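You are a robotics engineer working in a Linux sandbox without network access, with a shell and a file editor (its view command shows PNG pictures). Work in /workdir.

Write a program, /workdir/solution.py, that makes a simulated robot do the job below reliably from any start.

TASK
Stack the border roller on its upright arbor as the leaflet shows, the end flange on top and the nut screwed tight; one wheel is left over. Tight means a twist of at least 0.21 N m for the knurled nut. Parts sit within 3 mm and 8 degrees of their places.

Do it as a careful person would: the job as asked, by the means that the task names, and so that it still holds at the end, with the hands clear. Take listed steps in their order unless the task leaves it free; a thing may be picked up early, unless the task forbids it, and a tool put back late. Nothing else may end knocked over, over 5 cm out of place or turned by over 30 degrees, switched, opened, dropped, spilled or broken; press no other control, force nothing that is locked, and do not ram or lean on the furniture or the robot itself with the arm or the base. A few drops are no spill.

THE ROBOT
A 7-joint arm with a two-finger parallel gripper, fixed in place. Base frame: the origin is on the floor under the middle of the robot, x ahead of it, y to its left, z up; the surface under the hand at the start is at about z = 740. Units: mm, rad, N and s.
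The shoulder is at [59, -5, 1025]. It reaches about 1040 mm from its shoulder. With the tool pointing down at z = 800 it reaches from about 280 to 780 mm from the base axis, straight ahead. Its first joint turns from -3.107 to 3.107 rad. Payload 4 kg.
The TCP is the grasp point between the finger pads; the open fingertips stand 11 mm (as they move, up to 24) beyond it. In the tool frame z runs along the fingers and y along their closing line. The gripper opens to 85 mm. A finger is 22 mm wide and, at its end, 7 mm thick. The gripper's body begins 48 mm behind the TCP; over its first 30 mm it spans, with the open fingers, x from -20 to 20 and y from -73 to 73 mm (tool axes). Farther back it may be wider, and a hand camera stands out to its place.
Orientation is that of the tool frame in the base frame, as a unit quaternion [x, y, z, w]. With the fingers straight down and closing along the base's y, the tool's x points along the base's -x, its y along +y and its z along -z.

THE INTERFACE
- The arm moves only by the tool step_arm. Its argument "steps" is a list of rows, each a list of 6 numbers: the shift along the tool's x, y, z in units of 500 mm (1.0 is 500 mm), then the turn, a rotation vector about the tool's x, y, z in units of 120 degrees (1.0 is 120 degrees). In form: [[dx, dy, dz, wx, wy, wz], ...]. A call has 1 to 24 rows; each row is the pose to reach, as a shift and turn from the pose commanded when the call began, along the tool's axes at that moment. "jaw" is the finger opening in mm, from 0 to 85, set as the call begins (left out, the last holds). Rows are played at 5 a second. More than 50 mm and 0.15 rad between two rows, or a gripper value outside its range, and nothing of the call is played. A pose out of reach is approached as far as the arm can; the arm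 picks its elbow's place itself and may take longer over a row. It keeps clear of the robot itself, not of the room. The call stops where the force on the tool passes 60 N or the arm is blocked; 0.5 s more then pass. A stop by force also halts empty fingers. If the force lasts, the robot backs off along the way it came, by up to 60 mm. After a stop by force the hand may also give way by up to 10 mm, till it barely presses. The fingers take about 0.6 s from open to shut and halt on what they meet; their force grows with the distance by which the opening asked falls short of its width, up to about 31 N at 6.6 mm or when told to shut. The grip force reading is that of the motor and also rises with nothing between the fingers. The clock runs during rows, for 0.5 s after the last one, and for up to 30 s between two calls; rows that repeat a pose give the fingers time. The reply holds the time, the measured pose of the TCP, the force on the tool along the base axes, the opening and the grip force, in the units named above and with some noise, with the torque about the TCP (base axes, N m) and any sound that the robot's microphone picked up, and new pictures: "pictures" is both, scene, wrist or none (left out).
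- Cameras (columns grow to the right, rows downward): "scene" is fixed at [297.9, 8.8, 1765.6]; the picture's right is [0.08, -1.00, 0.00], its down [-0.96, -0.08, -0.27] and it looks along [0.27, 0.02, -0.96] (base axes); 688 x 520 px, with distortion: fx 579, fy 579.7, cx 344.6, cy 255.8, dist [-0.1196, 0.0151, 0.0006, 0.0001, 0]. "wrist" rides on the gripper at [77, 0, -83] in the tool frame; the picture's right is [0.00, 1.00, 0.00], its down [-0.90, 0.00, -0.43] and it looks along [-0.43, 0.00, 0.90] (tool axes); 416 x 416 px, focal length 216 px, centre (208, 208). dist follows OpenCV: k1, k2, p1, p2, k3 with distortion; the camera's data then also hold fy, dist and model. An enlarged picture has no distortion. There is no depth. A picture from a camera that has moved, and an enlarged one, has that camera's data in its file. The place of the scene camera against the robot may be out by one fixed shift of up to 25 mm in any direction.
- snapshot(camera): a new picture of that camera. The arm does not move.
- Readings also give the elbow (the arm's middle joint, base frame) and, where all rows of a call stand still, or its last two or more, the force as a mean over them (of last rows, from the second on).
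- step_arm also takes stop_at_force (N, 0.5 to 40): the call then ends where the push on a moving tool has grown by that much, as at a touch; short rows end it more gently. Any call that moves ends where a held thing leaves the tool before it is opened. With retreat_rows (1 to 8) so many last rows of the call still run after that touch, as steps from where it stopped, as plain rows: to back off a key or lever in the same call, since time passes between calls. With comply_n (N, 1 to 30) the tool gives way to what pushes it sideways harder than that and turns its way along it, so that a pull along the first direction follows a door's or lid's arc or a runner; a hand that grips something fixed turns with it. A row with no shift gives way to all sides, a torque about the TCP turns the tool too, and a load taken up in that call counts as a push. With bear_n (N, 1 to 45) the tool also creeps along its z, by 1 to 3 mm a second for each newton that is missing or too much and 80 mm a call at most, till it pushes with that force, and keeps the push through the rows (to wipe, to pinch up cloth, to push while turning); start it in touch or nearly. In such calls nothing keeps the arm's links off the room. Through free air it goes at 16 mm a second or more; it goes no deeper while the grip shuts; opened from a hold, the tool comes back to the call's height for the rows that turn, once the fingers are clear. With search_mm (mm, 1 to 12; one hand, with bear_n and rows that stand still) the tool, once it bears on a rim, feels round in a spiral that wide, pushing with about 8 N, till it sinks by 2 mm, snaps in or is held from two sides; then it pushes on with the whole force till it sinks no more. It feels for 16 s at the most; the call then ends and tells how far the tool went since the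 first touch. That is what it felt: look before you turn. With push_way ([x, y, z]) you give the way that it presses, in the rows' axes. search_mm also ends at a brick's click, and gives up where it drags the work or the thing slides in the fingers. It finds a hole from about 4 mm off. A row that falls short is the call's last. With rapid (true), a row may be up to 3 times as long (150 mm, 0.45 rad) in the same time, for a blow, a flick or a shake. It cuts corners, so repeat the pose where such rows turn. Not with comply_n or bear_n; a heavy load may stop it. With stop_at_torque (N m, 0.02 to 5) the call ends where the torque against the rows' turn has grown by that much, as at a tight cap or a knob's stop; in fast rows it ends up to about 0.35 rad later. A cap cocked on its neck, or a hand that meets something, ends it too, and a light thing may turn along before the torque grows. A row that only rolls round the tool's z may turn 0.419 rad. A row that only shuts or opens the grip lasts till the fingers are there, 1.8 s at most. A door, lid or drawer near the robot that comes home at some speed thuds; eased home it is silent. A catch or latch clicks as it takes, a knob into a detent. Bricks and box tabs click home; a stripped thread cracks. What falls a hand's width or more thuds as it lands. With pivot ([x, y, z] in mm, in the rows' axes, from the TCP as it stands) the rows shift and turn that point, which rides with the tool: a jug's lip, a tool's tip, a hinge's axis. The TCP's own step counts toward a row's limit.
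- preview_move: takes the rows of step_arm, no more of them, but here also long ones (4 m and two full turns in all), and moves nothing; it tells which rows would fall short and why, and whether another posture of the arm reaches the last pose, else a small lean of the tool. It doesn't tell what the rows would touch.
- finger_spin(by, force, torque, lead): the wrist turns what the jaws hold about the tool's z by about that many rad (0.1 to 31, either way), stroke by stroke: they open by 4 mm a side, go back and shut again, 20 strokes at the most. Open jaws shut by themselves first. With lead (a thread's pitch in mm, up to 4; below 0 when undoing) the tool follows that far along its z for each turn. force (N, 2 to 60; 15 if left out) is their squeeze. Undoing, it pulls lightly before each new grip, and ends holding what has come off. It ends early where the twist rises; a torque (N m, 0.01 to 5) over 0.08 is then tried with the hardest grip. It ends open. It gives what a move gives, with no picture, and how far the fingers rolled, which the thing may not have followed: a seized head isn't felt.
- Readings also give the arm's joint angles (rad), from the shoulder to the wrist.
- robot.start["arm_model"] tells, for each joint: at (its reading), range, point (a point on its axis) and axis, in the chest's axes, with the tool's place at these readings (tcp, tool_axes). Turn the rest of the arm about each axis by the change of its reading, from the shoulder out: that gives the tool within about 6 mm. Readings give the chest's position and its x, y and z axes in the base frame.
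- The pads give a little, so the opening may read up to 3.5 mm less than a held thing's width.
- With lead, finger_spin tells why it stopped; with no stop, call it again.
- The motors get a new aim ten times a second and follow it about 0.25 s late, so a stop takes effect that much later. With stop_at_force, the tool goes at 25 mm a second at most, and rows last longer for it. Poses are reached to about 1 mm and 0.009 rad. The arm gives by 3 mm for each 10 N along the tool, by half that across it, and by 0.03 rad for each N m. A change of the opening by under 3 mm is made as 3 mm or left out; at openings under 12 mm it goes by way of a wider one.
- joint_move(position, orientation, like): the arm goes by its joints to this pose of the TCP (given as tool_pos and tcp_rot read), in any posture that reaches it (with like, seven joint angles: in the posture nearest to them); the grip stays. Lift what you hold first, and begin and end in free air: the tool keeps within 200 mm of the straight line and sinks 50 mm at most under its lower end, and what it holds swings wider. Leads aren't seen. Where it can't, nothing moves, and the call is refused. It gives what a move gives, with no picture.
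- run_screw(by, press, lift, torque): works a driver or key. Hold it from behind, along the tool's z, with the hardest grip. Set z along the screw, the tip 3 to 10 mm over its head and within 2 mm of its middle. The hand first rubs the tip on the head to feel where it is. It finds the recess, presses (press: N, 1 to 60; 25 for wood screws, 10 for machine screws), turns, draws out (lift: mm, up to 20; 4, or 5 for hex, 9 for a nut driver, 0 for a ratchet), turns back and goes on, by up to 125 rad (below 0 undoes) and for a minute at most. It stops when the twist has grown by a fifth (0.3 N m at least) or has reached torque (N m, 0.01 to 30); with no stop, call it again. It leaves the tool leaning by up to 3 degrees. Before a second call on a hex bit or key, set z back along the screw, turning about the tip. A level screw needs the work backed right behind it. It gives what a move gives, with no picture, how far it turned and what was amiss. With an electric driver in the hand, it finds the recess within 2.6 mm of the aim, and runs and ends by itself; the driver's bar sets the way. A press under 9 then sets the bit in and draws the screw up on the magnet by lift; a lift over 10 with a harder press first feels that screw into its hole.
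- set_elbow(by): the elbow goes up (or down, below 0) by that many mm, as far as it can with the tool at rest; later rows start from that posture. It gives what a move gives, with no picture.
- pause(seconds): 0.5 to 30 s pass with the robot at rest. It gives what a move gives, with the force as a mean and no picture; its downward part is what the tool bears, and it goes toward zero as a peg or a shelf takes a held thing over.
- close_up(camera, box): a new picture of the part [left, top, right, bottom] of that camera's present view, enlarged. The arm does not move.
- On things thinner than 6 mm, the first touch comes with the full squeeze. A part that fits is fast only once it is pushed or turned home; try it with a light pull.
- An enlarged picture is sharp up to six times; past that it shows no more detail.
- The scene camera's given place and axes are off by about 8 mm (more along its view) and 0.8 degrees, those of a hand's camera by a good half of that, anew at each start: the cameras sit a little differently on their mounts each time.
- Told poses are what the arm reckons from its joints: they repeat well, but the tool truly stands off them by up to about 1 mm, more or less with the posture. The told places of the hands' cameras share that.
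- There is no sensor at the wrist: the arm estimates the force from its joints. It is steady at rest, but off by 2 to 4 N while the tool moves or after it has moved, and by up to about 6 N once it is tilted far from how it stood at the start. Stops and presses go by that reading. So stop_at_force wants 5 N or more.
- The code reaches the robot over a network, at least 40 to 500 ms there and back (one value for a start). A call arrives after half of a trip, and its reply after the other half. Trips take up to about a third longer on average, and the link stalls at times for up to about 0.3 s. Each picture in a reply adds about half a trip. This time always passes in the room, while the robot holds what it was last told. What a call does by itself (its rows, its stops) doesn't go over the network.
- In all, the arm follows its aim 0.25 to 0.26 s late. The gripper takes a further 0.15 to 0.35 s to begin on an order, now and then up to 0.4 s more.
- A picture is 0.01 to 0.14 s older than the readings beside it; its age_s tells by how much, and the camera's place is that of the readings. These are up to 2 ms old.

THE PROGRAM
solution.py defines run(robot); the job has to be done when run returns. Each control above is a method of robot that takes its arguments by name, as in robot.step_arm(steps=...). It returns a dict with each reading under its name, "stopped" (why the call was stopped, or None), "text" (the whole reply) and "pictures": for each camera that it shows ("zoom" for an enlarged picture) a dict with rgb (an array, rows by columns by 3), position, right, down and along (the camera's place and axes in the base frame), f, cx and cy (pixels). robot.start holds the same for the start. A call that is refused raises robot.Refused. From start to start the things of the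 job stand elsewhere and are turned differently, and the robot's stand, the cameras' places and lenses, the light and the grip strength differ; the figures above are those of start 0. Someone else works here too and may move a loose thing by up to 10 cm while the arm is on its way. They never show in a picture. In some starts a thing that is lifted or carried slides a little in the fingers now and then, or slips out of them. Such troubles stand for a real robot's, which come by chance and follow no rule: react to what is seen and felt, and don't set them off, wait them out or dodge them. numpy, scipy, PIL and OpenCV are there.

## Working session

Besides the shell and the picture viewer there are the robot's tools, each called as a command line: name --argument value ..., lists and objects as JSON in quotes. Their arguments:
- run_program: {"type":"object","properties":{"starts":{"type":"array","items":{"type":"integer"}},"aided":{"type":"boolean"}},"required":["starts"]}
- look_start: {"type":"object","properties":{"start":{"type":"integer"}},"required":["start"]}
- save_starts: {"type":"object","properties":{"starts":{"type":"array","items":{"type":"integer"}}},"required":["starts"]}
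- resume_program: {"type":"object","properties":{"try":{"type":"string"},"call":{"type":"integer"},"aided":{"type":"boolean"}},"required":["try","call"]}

Start 0 reads:
time: 0.0
tool_pos: [325.0, -189.5, 1201.7]
tcp_rot: [0.002, 1.0, 0.0, 0.0]
contact_force: [0.0, 0.0, 0.0]
torque: [0.0, 0.0, 0.0]
width: 85.3
finger_force: 0.0
joint angles: [-0.236, 0.035, 0.412, 1.326, -0.014, 1.782, -2.499]
elbow: [75.0, -10.2, 1445.2]
chest position: [0.1, -0.1, 1024.8]
chest axes: [[1.0, -0.0004, 0.0], [0.0004, 1.0, 0.0], [0.0, 0.0, 1.0]]
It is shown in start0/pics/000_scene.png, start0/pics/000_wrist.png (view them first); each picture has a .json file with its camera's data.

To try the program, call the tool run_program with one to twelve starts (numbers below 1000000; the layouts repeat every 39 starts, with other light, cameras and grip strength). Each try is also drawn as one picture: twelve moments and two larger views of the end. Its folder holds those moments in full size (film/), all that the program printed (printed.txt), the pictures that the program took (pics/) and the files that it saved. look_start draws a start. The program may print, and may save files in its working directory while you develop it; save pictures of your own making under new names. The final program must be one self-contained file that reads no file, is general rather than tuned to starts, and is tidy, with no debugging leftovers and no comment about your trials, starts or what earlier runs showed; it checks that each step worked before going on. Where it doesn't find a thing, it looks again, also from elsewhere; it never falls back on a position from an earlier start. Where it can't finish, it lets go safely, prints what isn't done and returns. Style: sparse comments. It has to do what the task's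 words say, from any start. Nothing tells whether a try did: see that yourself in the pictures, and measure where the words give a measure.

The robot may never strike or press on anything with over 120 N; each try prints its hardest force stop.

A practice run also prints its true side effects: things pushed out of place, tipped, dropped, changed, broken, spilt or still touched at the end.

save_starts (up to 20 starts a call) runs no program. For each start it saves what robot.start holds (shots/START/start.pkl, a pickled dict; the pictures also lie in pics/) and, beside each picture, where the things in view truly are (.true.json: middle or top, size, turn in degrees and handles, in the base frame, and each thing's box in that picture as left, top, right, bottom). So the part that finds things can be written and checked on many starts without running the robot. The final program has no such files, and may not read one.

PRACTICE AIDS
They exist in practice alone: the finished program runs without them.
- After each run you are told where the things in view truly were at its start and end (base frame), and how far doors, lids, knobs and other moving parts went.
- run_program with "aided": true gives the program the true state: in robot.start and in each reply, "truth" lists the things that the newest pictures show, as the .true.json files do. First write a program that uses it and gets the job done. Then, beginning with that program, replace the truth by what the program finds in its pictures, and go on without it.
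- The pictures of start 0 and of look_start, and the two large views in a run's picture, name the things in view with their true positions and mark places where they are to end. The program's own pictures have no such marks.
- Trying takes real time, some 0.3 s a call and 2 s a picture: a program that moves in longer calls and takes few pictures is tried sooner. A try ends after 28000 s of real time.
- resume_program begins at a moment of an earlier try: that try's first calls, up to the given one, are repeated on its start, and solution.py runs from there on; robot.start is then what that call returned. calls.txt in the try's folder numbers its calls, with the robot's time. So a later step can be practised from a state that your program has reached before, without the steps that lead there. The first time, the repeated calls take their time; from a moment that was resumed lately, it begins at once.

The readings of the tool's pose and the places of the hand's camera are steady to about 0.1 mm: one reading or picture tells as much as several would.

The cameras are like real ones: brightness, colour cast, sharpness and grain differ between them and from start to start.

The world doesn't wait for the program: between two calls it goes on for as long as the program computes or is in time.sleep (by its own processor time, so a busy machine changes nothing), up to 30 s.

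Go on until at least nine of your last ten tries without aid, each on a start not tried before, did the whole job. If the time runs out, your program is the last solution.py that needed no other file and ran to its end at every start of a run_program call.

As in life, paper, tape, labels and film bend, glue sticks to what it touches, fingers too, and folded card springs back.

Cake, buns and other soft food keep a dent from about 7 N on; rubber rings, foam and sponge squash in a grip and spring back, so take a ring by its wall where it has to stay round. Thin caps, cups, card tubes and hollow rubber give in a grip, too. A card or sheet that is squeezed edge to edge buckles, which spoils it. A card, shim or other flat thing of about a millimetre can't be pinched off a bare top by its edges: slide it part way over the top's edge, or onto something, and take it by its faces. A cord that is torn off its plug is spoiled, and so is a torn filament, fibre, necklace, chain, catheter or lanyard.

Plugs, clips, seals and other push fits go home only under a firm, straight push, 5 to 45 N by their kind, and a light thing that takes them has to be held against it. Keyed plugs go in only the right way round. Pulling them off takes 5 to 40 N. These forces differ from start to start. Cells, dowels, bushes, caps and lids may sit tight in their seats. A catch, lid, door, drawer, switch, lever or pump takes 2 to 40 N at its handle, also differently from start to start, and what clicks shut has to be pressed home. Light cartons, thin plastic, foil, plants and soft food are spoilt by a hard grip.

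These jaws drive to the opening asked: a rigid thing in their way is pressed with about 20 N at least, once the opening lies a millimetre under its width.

```bash
cd /workdir; ls -laR . | head -50; cat start0/pics/*.json; nproc; free -g; python3 -c "import cv2, scipy, numpy; print(cv2.__version__, scipy.__version__, numpy.__version__)"; pip list 2>/dev/null
```

```text
.:
total 16
drwxr-xr-x  4 agent agent 4096 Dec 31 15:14 .
drwxr-xr-x 22 root  root  4096 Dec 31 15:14 ..
drwxr-xr-x  2 agent agent 4096 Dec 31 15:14 pics
drwxr-xr-x  3 agent agent 4096 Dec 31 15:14 start0

./pics:
total 8
drwxr-xr-x 2 agent agent 4096 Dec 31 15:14 .
drwxr-xr-x 4 agent agent 4096 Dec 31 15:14 ..

./start0:
total 12
drwxr-xr-x 3 agent agent 4096 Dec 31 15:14 .
drwxr-xr-x 4 agent agent 4096 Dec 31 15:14 ..
drwxr-xr-x 2 agent agent 4096 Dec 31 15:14 pics

./start0/pics:
total 780
drwxr-xr-x 2 agent agent   4096 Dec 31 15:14 .
drwxr-xr-x 3 agent agent   4096 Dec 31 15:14 ..
-rw-r--r-- 1 agent agent    272 Jan  1  1970 000_scene.json
-rw-r--r-- 1 agent agent 528429 Jan  1  1970 000_scene.png
-rw-r--r-- 1 agent agent    196 Jan  1  1970 000_wrist.json
-rw-r--r-- 1 agent agent 248211 Jan  1  1970 000_wrist.png
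{"position": [297.9, 8.8, 1765.6], "right": [0.0823, -0.9966, 0.0], "down": [-0.9583, -0.0792, -0.2745], "along": [0.2736, 0.0226, -0.9616], "f": 579.0, "cx": 344.6, "cy": 255.8, "fy": 579.7, "dist": [-0.1196, 0.0151, 0.0006, 0.0001, 0], "model": "radial", "age_s": 0.112}{"position": [247.7, -189.9, 1285.0], "right": [0.0036, 1.0, -0.0013], "down": [0.9017, -0.0026, 0.4323], "along": [0.4323, -0.0027, -0.9017], "f": 216.0, "cx": 208.0, "cy": 208.0, "age_s": 0.121}2
               total        used        free      shared  buff/cache   available
Mem:               3           0           3           0           0           3
Swap:              0           0           0
4.12.0 1.16.1 2.3.5
```

View /workdir/start0/pics/000_scene.png

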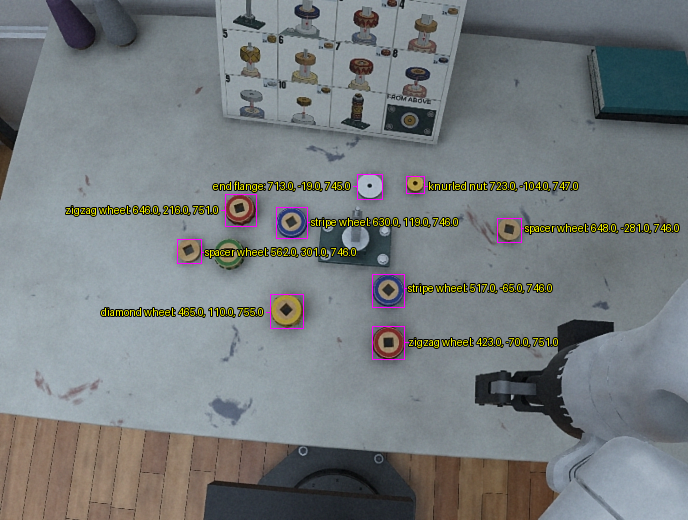

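View /workdir/start0/pics/000_wrist.png

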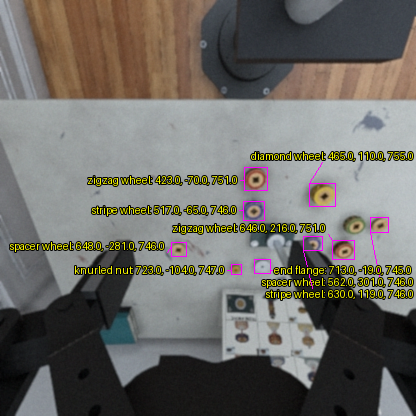

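save_starts --starts '[0,1,2,3,4,5,6,7,8,9,10,11,12,13,14,15,16,17,18,19]'

```text
shots/0: start.pkl, pics/000_scene.true.json, pics/000_wrist.true.json
shots/1: start.pkl, pics/000_scene.true.json, pics/000_wrist.true.json
shots/2: start.pkl, pics/000_scene.true.json, pics/000_wrist.true.json
shots/3: start.pkl, pics/000_scene.true.json, pics/000_wrist.true.json
shots/4: start.pkl, pics/000_scene.true.json, pics/000_wrist.true.json
shots/5: start.pkl, pics/000_scene.true.json, pics/000_wrist.true.json
shots/6: start.pkl, pics/000_scene.true.json, pics/000_wrist.true.json
shots/7: start.pkl, pics/000_scene.true.json, pics/000_wrist.true.json
shots/8: start.pkl, pics/000_scene.true.json, pics/000_wrist.true.json
shots/9: start.pkl, pics/000_scene.true.json, pics/000_wrist.true.json
shots/10: start.pkl, pics/000_scene.true.json, pics/000_wrist.true.json
shots/11: start.pkl, pics/000_scene.true.json, pics/000_wrist.true.json
shots/12: start.pkl, pics/000_scene.true.json, pics/000_wrist.true.json
shots/13: start.pkl, pics/000_scene.true.json, pics/000_wrist.true.json
shots/14: start.pkl, pics/000_scene.true.json, pics/000_wrist.true.json
shots/15: start.pkl, pics/000_scene.true.json, pics/000_wrist.true.json
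shots/16: start.pkl, pics/000_scene.true.json, pics/000_wrist.true.json
shots/17: start.pkl, pics/000_scene.true.json, pics/000_wrist.true.json
shots/18: start.pkl, pics/000_scene.true.json, pics/000_wrist.true.json
shots/19: start.pkl, pics/000_scene.true.json, pics/000_wrist.true.json
```

look_start --start 1

```text
time: 0.0
tool_pos: [408.3, -211.4, 1109.4]
tcp_rot: [0.001, 1.0, 0.0, 0.001]
contact_force: [0.0, 0.0, 0.0]
torque: [0.0, 0.0, 0.0]
width: 85.0
finger_force: 0.0
joint angles: [-0.15, 0.232, 0.529, 1.414, -0.117, 1.525, -2.471]
elbow: [157.8, -20.9, 1433.8]
chest position: [-0.2, -0.0, 1024.8]
chest axes: [[1.0, -0.0004, 0.0], [0.0004, 1.0, 0.0], [0.0, 0.0, 1.0]]
pictures: runs/002_start1/pics/000_scene.png, runs/002_start1/pics/000_wrist.png
```

save_starts --starts '[20,21,22,23,24,25,26,27,28,29,30,31,32,33,34,35,36,37,38,39]'

```text
shots/20: start.pkl, pics/000_scene.true.json, pics/000_wrist.true.json
shots/21: start.pkl, pics/000_scene.true.json, pics/000_wrist.true.json
shots/22: start.pkl, pics/000_scene.true.json, pics/000_wrist.true.json
shots/23: start.pkl, pics/000_scene.true.json, pics/000_wrist.true.json
shots/24: start.pkl, pics/000_scene.true.json, pics/000_wrist.true.json
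shots/25: start.pkl, pics/000_scene.true.json, pics/000_wrist.true.json
shots/26: start.pkl, pics/000_scene.true.json, pics/000_wrist.true.json
shots/27: start.pkl, pics/000_scene.true.json, pics/000_wrist.true.json
shots/28: start.pkl, pics/000_scene.true.json, pics/000_wrist.true.json
shots/29: start.pkl, pics/000_scene.true.json, pics/000_wrist.true.json
shots/30: start.pkl, pics/000_scene.true.json, pics/000_wrist.true.json
shots/31: start.pkl, pics/000_scene.true.json, pics/000_wrist.true.json
shots/32: start.pkl, pics/000_scene.true.json, pics/000_wrist.true.json
shots/33: start.pkl, pics/000_scene.true.json, pics/000_wrist.true.json
shots/34: start.pkl, pics/000_scene.true.json, pics/000_wrist.true.json
shots/35: start.pkl, pics/000_scene.true.json, pics/000_wrist.true.json
shots/36: start.pkl, pics/000_scene.true.json, pics/000_wrist.true.json
shots/37: start.pkl, pics/000_scene.true.json, pics/000_wrist.true.json
shots/38: start.pkl, pics/000_scene.true.json, pics/000_wrist.true.json
shots/39: start.pkl, pics/000_scene.true.json, pics/000_wrist.true.json
```

```bash
cd /workdir; cat shots/0/pics/000_scene.true.json; echo; cat shots/1/pics/000_scene.true.json; echo; python3 -c "
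import pickle
d=pickle.load(open('shots/0/start.pkl','rb'))
for k,v in d.items():
    if k=='pictures':
        for c,p in v.items(): print(c,{a:(b if a!='rgb' else b.shape) for a,b in p.items()})
    else: print(k,v)
"
```

```text
{"time_s": 0.0, "things": [{"name": "stripe wheel", "centre": [517.0, -65.0, 746.0], "size": [56.0, 56.0, 13.0], "yaw": -41.0, "tilt": 0, "foot_top_z": [740.0, 753.0], "box": [372, 274, 404, 307]}, {"name": "zigzag wheel", "centre": [646.0, 216.0, 751.0], "size": [56.0, 56.0, 22.0], "yaw": 110.0, "tilt": 0, "foot_top_z": [740.0, 762.0], "box": [225, 194, 256, 226]}, {"name": "spacer wheel", "centre": [648.0, -281.0, 746.0], "size": [42.0, 42.0, 12.0], "yaw": 169.0, "tilt": 0, "foot_top_z": [740.0, 752.0], "box": [497, 218, 521, 242]}, {"name": "diamond wheel", "centre": [465.0, 110.0, 755.0], "size": [56.0, 56.0, 30.0], "yaw": 49.0, "tilt": 0, "foot_top_z": [740.0, 770.0], "box": [270, 294, 303, 328]}, {"name": "spacer wheel", "centre": [562.0, 301.0, 746.0], "size": [42.0, 42.0, 12.0], "yaw": 122.0, "tilt": 0, "foot_top_z": [740.0, 752.0], "box": [177, 239, 201, 263]}, {"name": "zigzag wheel", "centre": [423.0, -70.0, 751.0], "size": [56.0, 56.0, 22.0], "yaw": 6.0, "tilt": 0, "foot_top_z": [740.0, 762.0], "box": [372, 326, 404, 359]}, {"name": "stripe wheel", "centre": [630.0, 119.0, 746.0], "size": [56.0, 56.0, 13.0], "yaw": 127.0, "tilt": 0, "foot_top_z": [740.0, 753.0], "box": [276, 207, 307, 238]}, {"name": "end flange", "centre": [713.0, -19.0, 745.0], "size": [48.0, 48.0, 10.0], "yaw": 58.0, "tilt": 0, "foot_top_z": [740.0, 750.0], "box": [357, 174, 382, 199]}, {"name": "knurled nut", "centre": [723.0, -104.0, 747.0], "size": [32.0, 32.0, 15.0], "yaw": -41.0, "tilt": 0, "foot_top_z": [740.0, 755.0], "box": [406, 176, 424, 193]}]}
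{"time_s": 0.0, "things": [{"name": "stripe wheel", "centre": [443.0, -39.0, 746.0], "size": [56.0, 56.0, 13.0], "yaw": 101.0, "tilt": 0, "foot_top_z": [740.0, 753.0], "box": [395, 249, 425, 279]}, {"name": "zigzag wheel", "centre": [686.0, 268.0, 751.0], "size": [56.0, 56.0, 22.0], "yaw": -12.0, "tilt": 0, "foot_top_z": [740.0, 762.0], "box": [192, 290, 223, 321]}, {"name": "spacer wheel", "centre": [629.0, -153.0, 746.0], "size": [42.0, 42.0, 12.0], "yaw": -115.0, "tilt": 0, "foot_top_z": [740.0, 752.0], "box": [361, 155, 382, 176]}, {"name": "diamond wheel", "centre": [536.0, 169.0, 755.0], "size": [56.0, 56.0, 30.0], "yaw": 44.0, "tilt": 0, "foot_top_z": [740.0, 770.0], "box": [286, 299, 317, 331]}, {"name": "spacer wheel", "centre": [639.0, 357.0, 746.0], "size": [42.0, 42.0, 12.0], "yaw": 95.0, "tilt": 0, "foot_top_z": [740.0, 752.0], "box": [182, 346, 206, 370]}, {"name": "zigzag wheel", "centre": [522.0, -209.0, 751.0], "size": [56.0, 56.0, 22.0], "yaw": -51.0, "tilt": 0, "foot_top_z": [740.0, 762.0], "box": [416, 161, 444, 190]}, {"name": "stripe wheel", "centre": [720.0, 106.0, 746.0], "size": [56.0, 56.0, 13.0], "yaw": 122.0, "tilt": 0, "foot_top_z": [740.0, 753.0], "box": [237, 218, 266, 247]}, {"name": "end flange", "centre": [508.0, -315.0, 745.0], "size": [48.0, 48.0, 10.0], "yaw": 45.0, "tilt": 0, "foot_top_z": [740.0, 750.0], "box": [454, 133, 478, 156]}, {"name": "knurled nut", "centre": [759.0, -34.0, 747.0], "size": [32.0, 32.0, 15.0], "yaw": 7.0, "tilt": 0, "foot_top_z": [740.0, 755.0], "box": [275, 161, 292, 177]}]}
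stopped None
text time: 0.0
tool_pos: [325.0, -189.5, 1201.7]
tcp_rot: [0.002, 1.0, 0.0, 0.0]
contact_force: [0.0, 0.0, 0.0]
torque: [0.0, 0.0, 0.0]
width: 85.3
finger_force: 0.0
joint angles: [-0.236, 0.035, 0.412, 1.326, -0.014, 1.782, -2.499]
elbow: [75.0, -10.2, 1445.2]
chest position: [0.1, -0.1, 1024.8]
chest axes: [[1.0, -0.0004, 0.0], [0.0004, 1.0, 0.0], [0.0, 0.0, 1.0]]
time 0.0
tool_pos [325.0, -189.5, 1201.7]
tcp_rot [0.002, 1.0, 0.0, 0.0]
contact_force [0.0, 0.0, 0.0]
torque [0.0, 0.0, 0.0]
width 85.3
finger_force 0.0
joint angles [-0.236, 0.035, 0.412, 1.326, -0.014, 1.782, -2.499]
elbow [75.0, -10.2, 1445.2]
chest position [0.1, -0.1, 1024.8]
chest axes [[1.0, -0.0004, 0.0], [0.0004, 1.0, 0.0], [0.0, 0.0, 1.0]]
scene {'position': array([ 297.9,    8.8, 1765.6]), 'right': array([ 0.0823, -0.9966,  0.    ]), 'down': array([-0.9583, -0.0792, -0.2745]), 'along': array([ 0.2736,  0.0226, -0.9616]), 'f': 579.0, 'cx': 344.6, 'cy': 255.8, 'fy': 579.7, 'dist': array([-1.196e-01,  1.510e-02,  6.000e-04,  1.000e-04,  0.000e+00]), 'model': 'radial', 'age_s': 0.112, 'rgb': (520, 688, 3)}
wrist {'position': array([ 247.7, -189.9, 1285. ]), 'right': array([ 0.0036,  1.    , -0.0013]), 'down': array([ 0.9017, -0.0026,  0.4323]), 'along': array([ 0.4323, -0.0027, -0.9017]), 'f': 216.0, 'cx': 208.0, 'cy': 208.0, 'age_s': 0.121, 'rgb': (416, 416, 3)}
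arm_model {'at': [-0.23632, 0.03473, 0.41207, 1.32715, -0.01396, 1.78198, -2.49879], 'range': [[-3.05433, 3.05433], [-2.19911, 2.19911], [-3.05433, 3.05433], [0.03491, 2.53073], [-3.05433, 3.05433], [-2.04204, 2.04204], [-3.05433, 3.05433]], 'point': [[60.0, 0.0, -128.4], [58.7, -5.2, 0.0], [64.3, -13.1, 210.3], [75.3, -9.8, 420.4], [242.0, -127.2, 464.2], [324.8, -189.4, 486.4], [325.0, -189.3, 319.0]], 'axis': [[0.0, 0.0, 1.0], [0.2342, 0.9722, 0.0], [-0.0338, 0.0081, -0.9994], [0.6037, 0.7971, -0.0139], [-0.7811, 0.5879, -0.2103], [0.6014, 0.799, -0.0003], [-0.0004, 0.0006, 1.0]], 'slides': [False, False, False, False, False, False, False], 'tcp': [325.0, -189.4, 176.9], 'tool_axes': [[-1.0, 0.0024, -0.0004], [0.0024, 1.0, -0.0006], [0.0004, -0.0006, -1.0]]}
```

View /workdir/runs/002_start1/pics/000_scene.png

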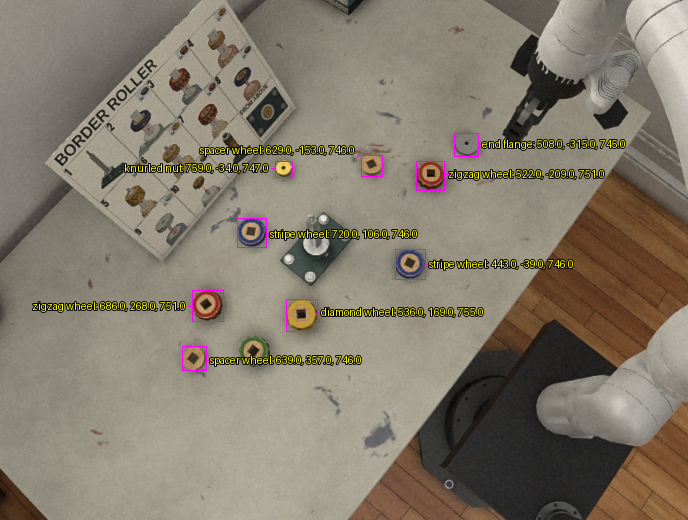

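```bash
cd /workdir; mkdir -p dev; cat > dev/mont.py <<'E'
import pickle, numpy as np, cv2, json
for b in range(0,40,6):
    ims=[]
    for s in range(b,min(b+6,40)):
        d=pickle.load(open(f'shots/{s}/start.pkl','rb'))
        im=d['pictures']['scene']['rgb'][:,:,::-1].copy()
        cv2.putText(im,str(s),(10,30),0,1,(0,0,255),2)
        ims.append(im)
    while len(ims)<6: ims.append(ims[0]*0)
    cv2.imwrite(f'dev/m{b}.jpg',np.vstack([np.hstack(ims[:3]),np.hstack(ims[3:])]))
for s in range(40):
    d=pickle.load(open(f'shots/{s}/start.pkl','rb'))
    t=json.load(open(f'shots/{s}/pics/000_scene.true.json'))
    p=d['pictures']['scene']
    print(s,d['tool_pos'],p['position'],p['f'],p['rgb'].shape,d['pictures']['wrist']['f'],d['chest position'],[(x['name'][:3],x['size'][0],x['size'][2],x['foot_top_z'][0]) for x in t['things']][:4], sorted(x['name'][:3] for x in t['things']))
E
python3 dev/mont.py
```

```text
0 [325.0, -189.5, 1201.7] [ 297.9    8.8 1765.6] 579.0 (520, 688, 3) 216.0 [0.1, -0.1, 1024.8] [('str', 56.0, 13.0, 740.0), ('zig', 56.0, 22.0, 740.0), ('spa', 42.0, 12.0, 740.0), ('dia', 56.0, 30.0, 740.0)] ['dia', 'end', 'knu', 'spa', 'spa', 'str', 'str', 'zig', 'zig']
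1 [408.3, -211.4, 1109.4] [ 342.9  256.5 1809.7] 572.8 (520, 688, 3) 216.0 [-0.2, -0.0, 1024.8] [('str', 56.0, 13.0, 740.0), ('zig', 56.0, 22.0, 740.0), ('spa', 42.0, 12.0, 740.0), ('dia', 56.0, 30.0, 740.0)] ['dia', 'end', 'knu', 'spa', 'spa', 'str', 'str', 'zig', 'zig']
2 [375.6, -29.0, 1187.6] [ 335.5  249.7 1825.6] 476.2 (520, 688, 3) 216.0 [0.0, 0.1, 1024.8] [('str', 56.0, 13.0, 740.0), ('zig', 56.0, 22.0, 740.0), ('spa', 42.0, 12.0, 740.0), ('dia', 56.0, 30.0, 740.0)] ['dia', 'end', 'knu', 'spa', 'spa', 'str', 'str', 'zig', 'zig']
3 [375.8, 20.5, 1170.9] [ 275.5 -656.  1503.4] 499.2 (520, 688, 3) 216.0 [-0.0, 0.2, 1024.8] [('str', 56.0, 13.0, 740.0), ('zig', 56.0, 22.0, 740.0), ('spa', 42.0, 12.0, 740.0), ('dia', 56.0, 30.0, 740.0)] ['dia', 'end', 'knu', 'spa', 'spa', 'str', 'str', 'zig', 'zig']
4 [445.8, 116.7, 1120.8] [ 423.4  112.4 1853.7] 441.6 (520, 688, 3) 216.0 [-0.0, -0.1, 1024.9] [('str', 56.0, 13.0, 740.0), ('zig', 56.0, 22.0, 740.0), ('spa', 42.0, 12.0, 740.0), ('dia', 56.0, 30.0, 740.0)] ['dia', 'dot', 'end', 'knu', 'spa', 'spa', 'str', 'str', 'zig', 'zig']
5 [329.2, -291.3, 1112.4] [ 327.1  108.7 1814. ] 485.9 (520, 688, 3) 216.0 [0.2, -0.0, 1024.8] [('str', 56.0, 13.0, 740.0), ('zig', 56.0, 22.0, 740.0), ('spa', 42.0, 12.0, 740.0), ('dia', 56.0, 30.0, 740.0)] ['dia', 'end', 'knu', 'spa', 'spa', 'str', 'str', 'zig', 'zig']
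6 [373.7, 37.9, 1192.4] [ 416.7 -341.6 1812.2] 571.6 (520, 688, 3) 216.0 [0.1, 0.1, 1025.0] [('str', 56.0, 13.0, 740.0), ('zig', 56.0, 22.0, 740.0), ('spa', 42.0, 12.0, 740.0), ('dia', 56.0, 30.0, 740.0)] ['dia', 'end', 'knu', 'spa', 'spa', 'str', 'str', 'zig', 'zig']
7 [443.0, -16.3, 1117.6] [ 361.5  262.3 1806.7] 515.0 (520, 688, 3) 216.0 [-0.1, 0.2, 1024.7] [('str', 56.0, 13.0, 740.0), ('zig', 56.0, 22.0, 740.0), ('spa', 42.0, 12.0, 740.0), ('dia', 56.0, 30.0, 740.0)] ['dia', 'end', 'knu', 'spa', 'spa', 'str', 'str', 'zig', 'zig']
8 [456.0, 23.7, 1120.3] [ 170.6 -548.1 1481.1] 570.2 (520, 688, 3) 216.0 [0.0, 0.2, 1024.8] [('str', 56.0, 13.0, 740.0), ('zig', 56.0, 22.0, 740.0), ('spa', 42.0, 12.0, 740.0), ('dia', 56.0, 30.0, 740.0)] ['dia', 'end', 'knu', 'spa', 'spa', 'str', 'str', 'zig', 'zig']
9 [395.1, -235.3, 1147.7] [ 135.5 -420.5 1783. ] 540.1 (520, 688, 3) 216.0 [-0.0, 0.1, 1024.8] [('str', 56.0, 13.0, 740.0), ('zig', 56.0, 22.0, 740.0), ('spa', 42.0, 12.0, 740.0), ('dia', 56.0, 30.0, 740.0)] ['dia', 'dot', 'end', 'knu', 'spa', 'spa', 'str', 'str', 'zig', 'zig']
10 [408.7, -211.2, 1133.1] [ 359.7 -176.  1884.1] 631.2 (520, 688, 3) 216.0 [0.0, 0.1, 1024.9] [('str', 56.0, 13.0, 740.0), ('zig', 56.0, 22.0, 740.0), ('spa', 42.0, 12.0, 740.0), ('dia', 56.0, 30.0, 740.0)] ['dia', 'end', 'knu', 'spa', 'spa', 'str', 'str', 'zig', 'zig']
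11 [307.8, -217.2, 1207.2] [ 381.3  -49.4 1849.3] 607.3 (520, 688, 3) 216.0 [0.0, 0.1, 1024.8] [('str', 56.0, 13.0, 740.0), ('zig', 56.0, 22.0, 740.0), ('spa', 42.0, 12.0, 740.0), ('dia', 56.0, 30.0, 740.0)] ['dia', 'end', 'knu', 'spa', 'spa', 'str', 'str', 'zig', 'zig']
12 [410.2, -209.8, 1159.0] [ 348.4  147.7 1813.3] 580.6 (520, 688, 3) 216.0 [-0.2, -0.1, 1024.9] [('str', 56.0, 13.0, 740.0), ('zig', 56.0, 22.0, 740.0), ('spa', 42.0, 12.0, 740.0), ('dia', 56.0, 30.0, 740.0)] ['dia', 'end', 'knu', 'spa', 'spa', 'str', 'str', 'zig', 'zig']
13 [365.6, 89.1, 1134.4] [ 370.7  -85.5 1807.7] 571.2 (520, 688, 3) 216.0 [0.0, 0.1, 1024.8] [('str', 56.0, 13.0, 740.0), ('zig', 56.0, 22.0, 740.0), ('spa', 42.0, 12.0, 740.0), ('dia', 56.0, 30.0, 740.0)] ['dia', 'end', 'knu', 'spa', 'spa', 'str', 'str', 'zig', 'zig']
14 [376.3, 264.3, 1134.9] [ 270.3 -177.6 1803.4] 492.0 (520, 688, 3) 216.0 [-0.1, 0.2, 1025.0] [('str', 56.0, 13.0, 740.0), ('zig', 56.0, 22.0, 740.0), ('spa', 42.0, 12.0, 740.0), ('dia', 56.0, 30.0, 740.0)] ['dia', 'dot', 'end', 'knu', 'spa', 'spa', 'str', 'str', 'zig', 'zig']
15 [313.7, 207.7, 1196.7] [ 301.1   34.6 1823.4] 511.3 (520, 688, 3) 216.0 [-0.1, 0.1, 1024.7] [('str', 56.0, 13.0, 740.0), ('zig', 56.0, 22.0, 740.0), ('spa', 42.0, 12.0, 740.0), ('dia', 56.0, 30.0, 740.0)] ['dia', 'end', 'knu', 'spa', 'spa', 'str', 'str', 'zig', 'zig']
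16 [366.2, -87.8, 1135.7] [ 436.6  -14.1 1837. ] 519.5 (520, 688, 3) 216.0 [-0.1, -0.1, 1024.9] [('str', 56.0, 13.0, 740.0), ('zig', 56.0, 22.0, 740.0), ('spa', 42.0, 12.0, 740.0), ('dia', 56.0, 30.0, 740.0)] ['dia', 'end', 'knu', 'spa', 'spa', 'str', 'str', 'zig', 'zig']
17 [389.9, -243.5, 1128.6] [ 291.7   82.7 1843.5] 497.9 (520, 688, 3) 216.0 [-0.1, 0.0, 1024.7] [('str', 56.0, 13.0, 740.0), ('zig', 56.0, 22.0, 740.0), ('spa', 42.0, 12.0, 740.0), ('dia', 56.0, 30.0, 740.0)] ['dia', 'end', 'knu', 'spa', 'spa', 'str', 'str', 'zig', 'zig']
18 [270.5, 261.8, 1110.2] [ 172.8  -80.7 1776.8] 540.9 (520, 688, 3) 216.0 [0.1, 0.1, 1024.7] [('str', 56.0, 13.0, 740.0), ('zig', 56.0, 22.0, 740.0), ('spa', 42.0, 12.0, 740.0), ('dia', 56.0, 30.0, 740.0)] ['dia', 'end', 'knu', 'spa', 'spa', 'str', 'str', 'zig', 'zig']
19 [355.1, -124.0, 1153.1] [ 363.2   79.7 1854.5] 568.7 (520, 688, 3) 216.0 [0.0, -0.0, 1024.8] [('str', 56.0, 13.0, 740.0), ('zig', 56.0, 22.0, 740.0), ('spa', 42.0, 12.0, 740.0), ('dia', 56.0, 30.0, 740.0)] ['dia', 'end', 'knu', 'spa', 'spa', 'str', 'str', 'zig', 'zig']
20 [405.2, -217.8, 1143.7] [ 198.2 -221.9 1797.5] 631.2 (520, 688, 3) 216.0 [0.1, -0.1, 1024.8] [('str', 56.0, 13.0, 740.0), ('zig', 56.0, 22.0, 740.0), ('spa', 42.0, 12.0, 740.0), ('dia', 56.0, 30.0, 740.0)] ['dia', 'dot', 'end', 'knu', 'spa', 'spa', 'str', 'str', 'zig', 'zig']
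21 [255.9, -275.4, 1128.3] [ 367.8 -175.5 1839.7] 497.0 (520, 688, 3) 216.0 [-0.2, -0.2, 1024.7] [('str', 56.0, 13.0, 740.0), ('zig', 56.0, 22.0, 740.0), ('spa', 42.0, 12.0, 740.0), ('dia', 56.0, 30.0, 740.0)] ['dia', 'end', 'knu', 'spa', 'spa', 'str', 'str', 'zig', 'zig']
22 [389.0, 245.1, 1130.0] [ 217.4 -129.3 1813.5] 620.6 (520, 688, 3) 216.0 [0.0, 0.0, 1024.8] [('str', 56.0, 13.0, 740.0), ('zig', 56.0, 22.0, 740.0), ('spa', 42.0, 12.0, 740.0), ('dia', 56.0, 30.0, 740.0)] ['dia', 'dot', 'end', 'knu', 'spa', 'spa', 'str', 'str', 'zig', 'zig']
23 [358.5, -110.8, 1197.2] [ 439.3 -107.3 1801.4] 622.3 (520, 688, 3) 216.0 [0.1, 0.0, 1025.0] [('str', 56.0, 13.0, 740.0), ('zig', 56.0, 22.0, 740.0), ('spa', 42.0, 12.0, 740.0), ('dia', 56.0, 30.0, 740.0)] ['dia', 'end', 'knu', 'spa', 'spa', 'str', 'str', 'zig', 'zig']
24 [411.6, -205.0, 1159.2] [ 258.8   49.5 1823.8] 631.2 (520, 688, 3) 216.0 [-0.1, 0.1, 1024.9] [('str', 56.0, 13.0, 740.0), ('zig', 56.0, 22.0, 740.0), ('spa', 42.0, 12.0, 740.0), ('dia', 56.0, 30.0, 740.0)] ['dia', 'end', 'knu', 'spa', 'spa', 'str', 'str', 'zig', 'zig']
25 [302.8, 332.3, 1123.5] [ 325.   148.7 1834.2] 535.8 (520, 688, 3) 216.0 [0.1, 0.1, 1024.7] [('str', 56.0, 13.0, 740.0), ('zig', 56.0, 22.0, 740.0), ('spa', 42.0, 12.0, 740.0), ('dia', 56.0, 30.0, 740.0)] ['dia', 'end', 'knu', 'spa', 'spa', 'str', 'str', 'zig', 'zig']
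26 [431.5, 251.0, 1089.2] [ 327.3 -161.8 1808.8] 602.2 (520, 688, 3) 216.0 [0.1, -0.1, 1024.9] [('str', 56.0, 13.0, 740.0), ('zig', 56.0, 22.0, 740.0), ('spa', 42.0, 12.0, 740.0), ('dia', 56.0, 30.0, 740.0)] ['dia', 'dot', 'end', 'knu', 'spa', 'spa', 'str', 'str', 'zig', 'zig']
27 [366.1, 88.7, 1218.6] [ 267.3 -321.4 2144.8] 631.2 (520, 688, 3) 216.0 [-0.2, 0.0, 1024.8] [('str', 56.0, 13.0, 740.0), ('zig', 56.0, 22.0, 740.0), ('spa', 42.0, 12.0, 740.0), ('dia', 56.0, 30.0, 740.0)] ['dia', 'end', 'knu', 'spa', 'spa', 'str', 'str', 'zig', 'zig']
28 [289.8, -241.0, 1119.2] [ 278.6  954.8 1602.4] 631.2 (520, 688, 3) 216.0 [-0.0, -0.1, 1024.7] [('str', 56.0, 13.0, 740.0), ('zig', 56.0, 22.0, 740.0), ('spa', 42.0, 12.0, 740.0), ('dia', 56.0, 30.0, 740.0)] ['dia', 'end', 'knu', 'spa', 'spa', 'str', 'str', 'zig', 'zig']
29 [454.4, 68.4, 1117.0] [ 110.2  339.9 1809.1] 542.3 (520, 688, 3) 216.0 [0.1, -0.1, 1024.6] [('str', 56.0, 13.0, 740.0), ('zig', 56.0, 22.0, 740.0), ('spa', 42.0, 12.0, 740.0), ('dia', 56.0, 30.0, 740.0)] ['dia', 'end', 'knu', 'spa', 'spa', 'str', 'str', 'zig', 'zig']
30 [447.6, -106.6, 1118.1] [ 238.7  117.4 1829.6] 514.4 (520, 688, 3) 216.0 [-0.0, 0.1, 1024.8] [('str', 56.0, 13.0, 740.0), ('zig', 56.0, 22.0, 740.0), ('spa', 42.0, 12.0, 740.0), ('dia', 56.0, 30.0, 740.0)] ['dia', 'end', 'knu', 'spa', 'spa', 'str', 'str', 'zig', 'zig']
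31 [444.5, -136.4, 1127.2] [ 358.6  208.3 1829.2] 564.0 (520, 688, 3) 216.0 [-0.0, -0.1, 1024.8] [('str', 56.0, 13.0, 740.0), ('zig', 56.0, 22.0, 740.0), ('spa', 42.0, 12.0, 740.0), ('dia', 56.0, 30.0, 740.0)] ['dia', 'end', 'knu', 'spa', 'spa', 'str', 'str', 'zig', 'zig']
32 [433.7, 152.7, 1192.1] [ 392.1   38.2 1847.8] 569.9 (520, 688, 3) 216.0 [0.1, -0.0, 1024.9] [('str', 56.0, 13.0, 740.0), ('zig', 56.0, 22.0, 740.0), ('spa', 42.0, 12.0, 740.0), ('dia', 56.0, 30.0, 740.0)] ['dia', 'end', 'knu', 'spa', 'spa', 'str', 'str', 'zig', 'zig']
33 [352.8, -294.6, 1089.3] [ 395.9  -46.4 1802.6] 464.3 (520, 688, 3) 216.0 [0.1, -0.1, 1024.8] [('str', 56.0, 13.0, 740.0), ('zig', 56.0, 22.0, 740.0), ('spa', 42.0, 12.0, 740.0), ('dia', 56.0, 30.0, 740.0)] ['dia', 'end', 'knu', 'spa', 'spa', 'str', 'str', 'zig', 'zig']
34 [419.9, 159.3, 1089.2] [ 402.6  137.5 1804. ] 613.4 (520, 688, 3) 216.0 [0.1, 0.1, 1024.7] [('str', 56.0, 13.0, 740.0), ('zig', 56.0, 22.0, 740.0), ('spa', 42.0, 12.0, 740.0), ('dia', 56.0, 30.0, 740.0)] ['dia', 'end', 'knu', 'spa', 'spa', 'str', 'str', 'zig', 'zig']
35 [455.5, -56.8, 1120.6] [ 122.6  611.5 1433.1] 603.2 (520, 688, 3) 216.0 [0.0, 0.1, 1024.9] [('str', 56.0, 13.0, 740.0), ('zig', 56.0, 22.0, 740.0), ('spa', 42.0, 12.0, 740.0), ('dia', 56.0, 30.0, 740.0)] ['dia', 'end', 'knu', 'spa', 'spa', 'str', 'str', 'zig', 'zig']
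36 [269.9, 262.1, 1169.2] [ 389.1  -62.4 1828.3] 529.2 (520, 688, 3) 216.0 [0.2, -0.1, 1024.8] [('str', 56.0, 13.0, 740.0), ('zig', 56.0, 22.0, 740.0), ('spa', 42.0, 12.0, 740.0), ('dia', 56.0, 30.0, 740.0)] ['dia', 'end', 'knu', 'spa', 'spa', 'str', 'str', 'zig', 'zig']
37 [328.1, 184.3, 1188.7] [ 362.8  -86.7 1783.8] 515.6 (520, 688, 3) 216.0 [0.0, 0.0, 1024.8] [('str', 56.0, 13.0, 740.0), ('zig', 56.0, 22.0, 740.0), ('spa', 42.0, 12.0, 740.0), ('dia', 56.0, 30.0, 740.0)] ['dia', 'end', 'knu', 'spa', 'spa', 'str', 'str', 'zig', 'zig']
38 [290.7, -239.5, 1120.9] [ 298.4  136.5 1826.4] 497.8 (520, 688, 3) 216.0 [0.0, 0.1, 1024.8] [('str', 56.0, 13.0, 740.0), ('zig', 56.0, 22.0, 740.0), ('spa', 42.0, 12.0, 740.0), ('dia', 56.0, 30.0, 740.0)] ['dia', 'end', 'knu', 'spa', 'spa', 'str', 'str', 'zig', 'zig']
39 [286.4, -243.5, 1198.1] [ 230.8  -61.6 1758.2] 584.4 (520, 688, 3) 216.0 [0.0, 0.2, 1024.7] [('str', 56.0, 13.0, 740.0), ('zig', 56.0, 22.0, 740.0), ('spa', 42.0, 12.0, 740.0), ('dia', 56.0, 30.0, 740.0)] ['dia', 'end', 'knu', 'spa', 'spa', 'str', 'str', 'zig', 'zig']
```

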